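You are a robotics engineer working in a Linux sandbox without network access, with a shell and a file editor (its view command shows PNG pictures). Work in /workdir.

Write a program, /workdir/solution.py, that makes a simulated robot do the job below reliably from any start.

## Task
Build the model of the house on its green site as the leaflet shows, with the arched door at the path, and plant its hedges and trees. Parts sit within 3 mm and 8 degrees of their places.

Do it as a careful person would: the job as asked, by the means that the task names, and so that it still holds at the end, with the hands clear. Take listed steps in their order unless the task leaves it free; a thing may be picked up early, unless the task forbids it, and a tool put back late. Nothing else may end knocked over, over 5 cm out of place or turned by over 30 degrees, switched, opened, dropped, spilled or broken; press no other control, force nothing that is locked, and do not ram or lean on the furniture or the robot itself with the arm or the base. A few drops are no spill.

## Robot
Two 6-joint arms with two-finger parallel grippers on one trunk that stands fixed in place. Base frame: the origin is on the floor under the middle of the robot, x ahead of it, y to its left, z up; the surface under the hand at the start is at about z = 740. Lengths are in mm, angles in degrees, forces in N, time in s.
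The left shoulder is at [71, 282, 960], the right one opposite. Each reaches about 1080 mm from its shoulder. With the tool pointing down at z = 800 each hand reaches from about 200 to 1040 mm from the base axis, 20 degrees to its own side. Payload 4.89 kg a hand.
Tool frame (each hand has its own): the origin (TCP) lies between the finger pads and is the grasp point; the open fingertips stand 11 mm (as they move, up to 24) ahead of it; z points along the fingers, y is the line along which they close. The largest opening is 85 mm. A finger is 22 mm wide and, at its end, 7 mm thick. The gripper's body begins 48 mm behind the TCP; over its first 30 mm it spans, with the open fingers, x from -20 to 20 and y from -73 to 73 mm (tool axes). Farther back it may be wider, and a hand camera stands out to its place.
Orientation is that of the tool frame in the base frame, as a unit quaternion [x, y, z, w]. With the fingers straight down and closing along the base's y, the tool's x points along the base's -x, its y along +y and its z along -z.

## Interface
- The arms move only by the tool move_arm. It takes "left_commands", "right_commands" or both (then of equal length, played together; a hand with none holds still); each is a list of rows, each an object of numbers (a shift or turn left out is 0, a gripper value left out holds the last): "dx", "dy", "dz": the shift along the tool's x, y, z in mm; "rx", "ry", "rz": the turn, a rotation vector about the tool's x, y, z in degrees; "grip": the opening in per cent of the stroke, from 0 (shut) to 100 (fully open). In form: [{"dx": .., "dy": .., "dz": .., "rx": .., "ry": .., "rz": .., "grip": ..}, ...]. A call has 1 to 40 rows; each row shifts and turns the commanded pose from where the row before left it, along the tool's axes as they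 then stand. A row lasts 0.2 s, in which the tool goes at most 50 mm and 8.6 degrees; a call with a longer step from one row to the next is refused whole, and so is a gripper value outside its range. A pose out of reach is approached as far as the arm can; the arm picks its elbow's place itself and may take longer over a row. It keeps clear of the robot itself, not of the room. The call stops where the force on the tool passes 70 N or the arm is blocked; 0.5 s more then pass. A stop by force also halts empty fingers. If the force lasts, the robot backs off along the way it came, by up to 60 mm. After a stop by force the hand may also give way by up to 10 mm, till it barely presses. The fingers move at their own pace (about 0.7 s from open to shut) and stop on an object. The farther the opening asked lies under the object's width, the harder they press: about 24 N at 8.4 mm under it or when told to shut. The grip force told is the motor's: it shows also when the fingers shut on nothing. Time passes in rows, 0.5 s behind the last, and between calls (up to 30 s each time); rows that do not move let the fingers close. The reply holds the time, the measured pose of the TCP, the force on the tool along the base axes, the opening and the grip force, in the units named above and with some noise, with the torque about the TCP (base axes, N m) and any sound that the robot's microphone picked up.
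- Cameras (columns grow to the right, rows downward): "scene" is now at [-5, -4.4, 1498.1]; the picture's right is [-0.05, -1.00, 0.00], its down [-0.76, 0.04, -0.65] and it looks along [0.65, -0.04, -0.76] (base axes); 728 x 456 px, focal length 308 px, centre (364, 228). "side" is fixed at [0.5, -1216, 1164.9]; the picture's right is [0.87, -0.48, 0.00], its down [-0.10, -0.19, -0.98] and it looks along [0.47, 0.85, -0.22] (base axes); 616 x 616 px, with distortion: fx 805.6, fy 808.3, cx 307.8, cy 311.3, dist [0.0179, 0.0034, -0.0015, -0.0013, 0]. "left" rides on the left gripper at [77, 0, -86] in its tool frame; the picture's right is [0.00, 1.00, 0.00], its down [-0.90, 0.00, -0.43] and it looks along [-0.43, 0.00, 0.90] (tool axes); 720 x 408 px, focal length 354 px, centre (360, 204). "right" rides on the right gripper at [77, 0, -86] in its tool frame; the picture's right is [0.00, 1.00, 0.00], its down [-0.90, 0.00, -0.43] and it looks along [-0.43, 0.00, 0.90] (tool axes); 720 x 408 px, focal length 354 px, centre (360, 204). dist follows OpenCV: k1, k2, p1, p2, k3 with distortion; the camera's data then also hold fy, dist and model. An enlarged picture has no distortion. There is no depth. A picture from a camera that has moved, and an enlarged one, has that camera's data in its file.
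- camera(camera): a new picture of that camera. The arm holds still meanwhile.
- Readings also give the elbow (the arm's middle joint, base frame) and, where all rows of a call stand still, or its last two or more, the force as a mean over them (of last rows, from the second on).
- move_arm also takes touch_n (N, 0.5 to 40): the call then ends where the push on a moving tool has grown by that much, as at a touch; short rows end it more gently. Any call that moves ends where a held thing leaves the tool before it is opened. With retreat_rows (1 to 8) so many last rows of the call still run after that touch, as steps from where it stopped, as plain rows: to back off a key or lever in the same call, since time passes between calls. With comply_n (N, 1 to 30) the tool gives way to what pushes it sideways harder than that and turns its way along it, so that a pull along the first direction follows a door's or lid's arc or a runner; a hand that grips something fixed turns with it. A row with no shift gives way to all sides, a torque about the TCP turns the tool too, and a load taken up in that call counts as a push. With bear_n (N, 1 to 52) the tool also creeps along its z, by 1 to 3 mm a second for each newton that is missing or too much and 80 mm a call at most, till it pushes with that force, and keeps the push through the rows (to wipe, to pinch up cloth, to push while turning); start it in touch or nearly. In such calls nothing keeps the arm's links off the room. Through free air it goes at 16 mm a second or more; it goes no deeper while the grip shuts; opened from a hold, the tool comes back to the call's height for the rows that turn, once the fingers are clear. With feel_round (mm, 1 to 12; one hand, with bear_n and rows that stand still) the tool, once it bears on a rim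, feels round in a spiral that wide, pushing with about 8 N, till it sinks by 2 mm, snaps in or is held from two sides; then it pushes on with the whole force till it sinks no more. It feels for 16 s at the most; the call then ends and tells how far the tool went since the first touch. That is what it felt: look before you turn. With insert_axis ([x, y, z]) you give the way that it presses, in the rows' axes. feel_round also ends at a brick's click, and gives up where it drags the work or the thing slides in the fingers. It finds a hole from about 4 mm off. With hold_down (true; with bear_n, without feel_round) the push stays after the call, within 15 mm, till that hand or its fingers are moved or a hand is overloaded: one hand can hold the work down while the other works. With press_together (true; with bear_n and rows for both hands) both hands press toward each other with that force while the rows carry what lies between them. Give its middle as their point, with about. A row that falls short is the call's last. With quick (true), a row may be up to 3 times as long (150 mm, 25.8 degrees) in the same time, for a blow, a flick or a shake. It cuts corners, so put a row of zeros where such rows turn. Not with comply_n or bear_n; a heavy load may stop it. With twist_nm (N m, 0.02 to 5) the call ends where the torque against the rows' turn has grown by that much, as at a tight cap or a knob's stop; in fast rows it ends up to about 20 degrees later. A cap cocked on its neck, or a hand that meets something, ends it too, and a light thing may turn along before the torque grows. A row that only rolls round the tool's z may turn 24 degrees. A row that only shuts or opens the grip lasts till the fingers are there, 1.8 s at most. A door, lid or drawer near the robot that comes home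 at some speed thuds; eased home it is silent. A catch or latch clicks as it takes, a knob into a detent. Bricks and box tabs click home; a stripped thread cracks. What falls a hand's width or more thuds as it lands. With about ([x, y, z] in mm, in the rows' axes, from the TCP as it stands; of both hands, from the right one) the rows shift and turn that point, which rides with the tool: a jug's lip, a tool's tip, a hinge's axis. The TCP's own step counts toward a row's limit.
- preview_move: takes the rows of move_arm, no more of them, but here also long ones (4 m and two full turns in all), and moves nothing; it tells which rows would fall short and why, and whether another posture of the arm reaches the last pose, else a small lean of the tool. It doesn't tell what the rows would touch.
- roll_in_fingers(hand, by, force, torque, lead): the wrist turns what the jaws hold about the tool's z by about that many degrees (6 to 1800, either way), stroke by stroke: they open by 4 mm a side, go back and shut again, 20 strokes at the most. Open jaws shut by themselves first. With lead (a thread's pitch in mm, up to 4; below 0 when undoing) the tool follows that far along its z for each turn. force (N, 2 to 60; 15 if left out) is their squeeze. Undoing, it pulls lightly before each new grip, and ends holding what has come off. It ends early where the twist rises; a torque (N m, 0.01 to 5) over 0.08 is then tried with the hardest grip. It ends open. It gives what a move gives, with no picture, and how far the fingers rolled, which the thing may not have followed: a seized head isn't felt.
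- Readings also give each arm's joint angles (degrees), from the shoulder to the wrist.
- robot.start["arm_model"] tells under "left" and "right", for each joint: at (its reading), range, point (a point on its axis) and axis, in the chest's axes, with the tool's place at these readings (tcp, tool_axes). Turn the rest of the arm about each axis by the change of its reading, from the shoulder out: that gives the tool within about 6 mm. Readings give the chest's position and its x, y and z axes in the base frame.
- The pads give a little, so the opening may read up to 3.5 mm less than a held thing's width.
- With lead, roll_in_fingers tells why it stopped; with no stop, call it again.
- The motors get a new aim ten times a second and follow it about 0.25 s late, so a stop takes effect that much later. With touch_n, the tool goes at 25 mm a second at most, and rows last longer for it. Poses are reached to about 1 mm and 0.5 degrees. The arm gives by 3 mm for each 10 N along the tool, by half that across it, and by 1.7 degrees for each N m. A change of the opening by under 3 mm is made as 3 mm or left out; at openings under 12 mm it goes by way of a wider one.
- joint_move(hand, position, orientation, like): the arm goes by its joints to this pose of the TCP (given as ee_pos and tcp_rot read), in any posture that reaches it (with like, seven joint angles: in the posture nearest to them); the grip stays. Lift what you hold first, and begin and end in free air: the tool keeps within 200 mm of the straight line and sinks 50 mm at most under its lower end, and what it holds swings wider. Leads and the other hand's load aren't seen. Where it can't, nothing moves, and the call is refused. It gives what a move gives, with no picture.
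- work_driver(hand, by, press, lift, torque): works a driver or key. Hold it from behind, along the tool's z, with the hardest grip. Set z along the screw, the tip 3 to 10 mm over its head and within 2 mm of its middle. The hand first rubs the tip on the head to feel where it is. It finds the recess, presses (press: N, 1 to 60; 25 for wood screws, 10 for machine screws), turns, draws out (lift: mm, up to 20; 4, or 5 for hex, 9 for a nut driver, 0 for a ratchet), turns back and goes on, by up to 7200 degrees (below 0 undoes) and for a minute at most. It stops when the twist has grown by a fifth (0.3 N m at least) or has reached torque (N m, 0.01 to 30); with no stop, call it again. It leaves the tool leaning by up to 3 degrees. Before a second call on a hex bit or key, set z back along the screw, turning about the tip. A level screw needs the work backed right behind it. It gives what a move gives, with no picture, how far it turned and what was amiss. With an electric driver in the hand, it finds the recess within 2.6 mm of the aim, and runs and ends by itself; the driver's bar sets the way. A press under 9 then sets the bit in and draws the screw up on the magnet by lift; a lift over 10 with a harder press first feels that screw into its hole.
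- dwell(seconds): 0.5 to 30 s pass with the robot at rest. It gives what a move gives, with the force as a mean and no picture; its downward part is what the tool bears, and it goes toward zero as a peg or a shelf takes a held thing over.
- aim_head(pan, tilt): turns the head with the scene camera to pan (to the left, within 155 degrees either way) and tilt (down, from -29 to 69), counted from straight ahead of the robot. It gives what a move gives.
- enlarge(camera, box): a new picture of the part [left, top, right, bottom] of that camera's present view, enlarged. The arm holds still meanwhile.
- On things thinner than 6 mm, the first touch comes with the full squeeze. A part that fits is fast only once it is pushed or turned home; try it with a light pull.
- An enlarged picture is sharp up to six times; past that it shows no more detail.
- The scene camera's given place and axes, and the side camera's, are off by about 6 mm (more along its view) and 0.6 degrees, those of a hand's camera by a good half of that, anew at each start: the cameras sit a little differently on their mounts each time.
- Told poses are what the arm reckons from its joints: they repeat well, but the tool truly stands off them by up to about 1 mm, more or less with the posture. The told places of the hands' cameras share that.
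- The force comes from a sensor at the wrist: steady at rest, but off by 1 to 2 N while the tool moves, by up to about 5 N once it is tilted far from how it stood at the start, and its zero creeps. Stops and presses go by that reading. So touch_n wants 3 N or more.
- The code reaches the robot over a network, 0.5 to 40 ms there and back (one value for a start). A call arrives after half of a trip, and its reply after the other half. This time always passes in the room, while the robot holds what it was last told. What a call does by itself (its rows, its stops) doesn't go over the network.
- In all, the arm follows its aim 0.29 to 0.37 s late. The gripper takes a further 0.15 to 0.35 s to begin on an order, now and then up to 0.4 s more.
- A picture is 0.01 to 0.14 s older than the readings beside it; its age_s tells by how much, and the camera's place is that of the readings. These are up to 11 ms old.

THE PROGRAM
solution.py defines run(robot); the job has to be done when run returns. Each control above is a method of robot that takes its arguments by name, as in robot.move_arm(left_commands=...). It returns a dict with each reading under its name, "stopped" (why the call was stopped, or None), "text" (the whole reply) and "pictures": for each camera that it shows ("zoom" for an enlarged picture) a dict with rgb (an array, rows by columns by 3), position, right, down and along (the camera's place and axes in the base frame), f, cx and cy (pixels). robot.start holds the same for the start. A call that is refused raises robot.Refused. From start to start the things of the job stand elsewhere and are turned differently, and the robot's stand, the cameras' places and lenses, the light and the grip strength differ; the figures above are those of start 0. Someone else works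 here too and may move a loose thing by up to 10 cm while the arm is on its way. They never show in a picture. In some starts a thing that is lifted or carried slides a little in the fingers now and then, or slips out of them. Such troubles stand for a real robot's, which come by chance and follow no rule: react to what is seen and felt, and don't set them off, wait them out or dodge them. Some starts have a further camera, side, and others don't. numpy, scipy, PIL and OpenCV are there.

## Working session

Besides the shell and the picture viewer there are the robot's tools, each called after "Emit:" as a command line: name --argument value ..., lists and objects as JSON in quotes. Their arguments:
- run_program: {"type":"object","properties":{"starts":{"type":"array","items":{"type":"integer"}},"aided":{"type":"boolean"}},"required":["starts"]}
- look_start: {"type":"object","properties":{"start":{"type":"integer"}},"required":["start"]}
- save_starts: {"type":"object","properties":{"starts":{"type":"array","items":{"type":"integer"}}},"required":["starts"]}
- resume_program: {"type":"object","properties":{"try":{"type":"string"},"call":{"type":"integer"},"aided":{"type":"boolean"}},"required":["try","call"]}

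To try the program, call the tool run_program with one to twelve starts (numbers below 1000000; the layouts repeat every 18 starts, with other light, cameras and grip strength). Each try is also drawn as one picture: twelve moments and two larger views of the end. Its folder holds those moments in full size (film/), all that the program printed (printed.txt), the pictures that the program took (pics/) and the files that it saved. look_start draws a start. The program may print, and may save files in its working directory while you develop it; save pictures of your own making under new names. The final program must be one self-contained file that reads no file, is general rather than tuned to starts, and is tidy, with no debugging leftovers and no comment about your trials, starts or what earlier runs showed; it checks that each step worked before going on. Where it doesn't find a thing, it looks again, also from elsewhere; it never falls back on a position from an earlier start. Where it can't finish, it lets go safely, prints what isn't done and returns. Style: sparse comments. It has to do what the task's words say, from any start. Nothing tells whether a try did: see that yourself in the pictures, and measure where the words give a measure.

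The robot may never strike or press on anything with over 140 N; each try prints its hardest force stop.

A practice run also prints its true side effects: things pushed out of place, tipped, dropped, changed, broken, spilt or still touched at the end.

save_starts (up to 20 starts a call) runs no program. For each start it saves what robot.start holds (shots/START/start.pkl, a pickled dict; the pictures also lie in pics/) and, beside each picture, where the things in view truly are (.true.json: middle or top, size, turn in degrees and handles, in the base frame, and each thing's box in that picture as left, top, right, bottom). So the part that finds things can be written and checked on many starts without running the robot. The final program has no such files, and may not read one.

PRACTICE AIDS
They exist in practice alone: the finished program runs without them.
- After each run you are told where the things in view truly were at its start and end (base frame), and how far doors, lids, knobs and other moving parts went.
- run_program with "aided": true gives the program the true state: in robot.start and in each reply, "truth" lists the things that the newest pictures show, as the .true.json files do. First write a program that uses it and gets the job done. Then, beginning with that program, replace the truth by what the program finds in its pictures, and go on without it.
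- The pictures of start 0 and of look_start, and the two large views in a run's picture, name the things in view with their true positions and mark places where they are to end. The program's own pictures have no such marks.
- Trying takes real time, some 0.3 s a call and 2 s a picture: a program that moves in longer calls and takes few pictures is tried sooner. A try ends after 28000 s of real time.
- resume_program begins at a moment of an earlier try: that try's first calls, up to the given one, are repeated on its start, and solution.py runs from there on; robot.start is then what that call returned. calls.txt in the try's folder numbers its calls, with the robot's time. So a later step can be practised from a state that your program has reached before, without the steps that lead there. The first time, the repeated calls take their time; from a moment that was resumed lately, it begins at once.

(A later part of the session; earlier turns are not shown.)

View /workdir/v/a.jpg

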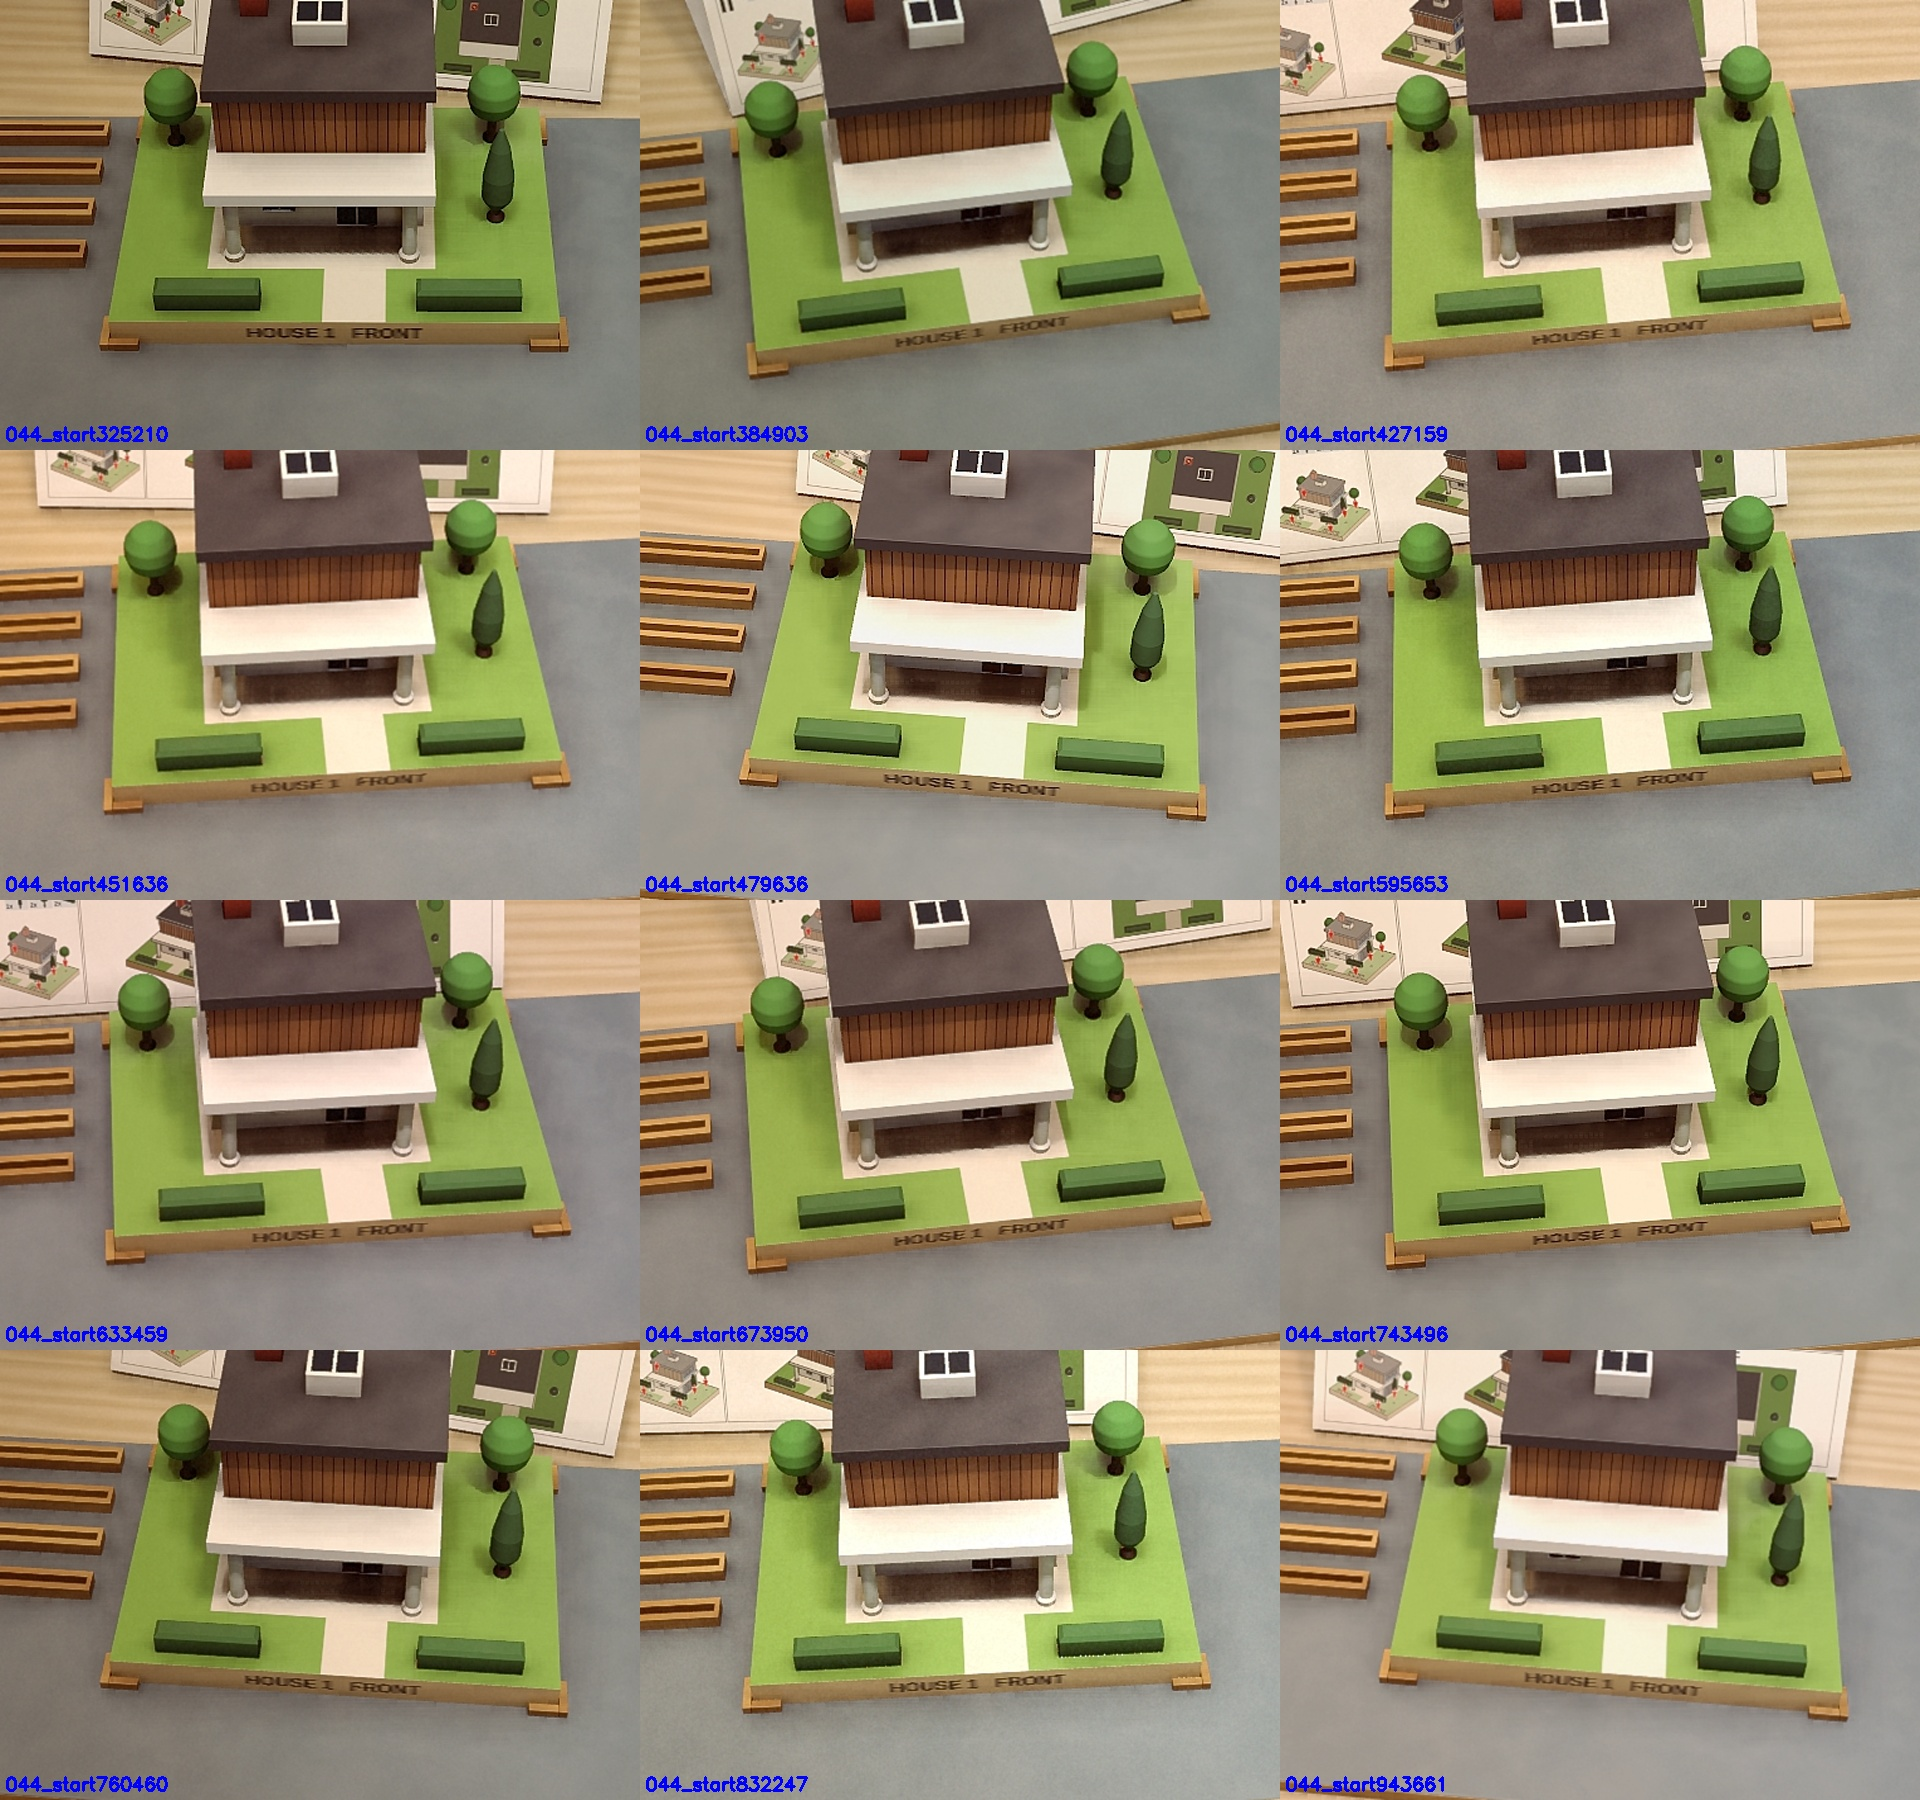

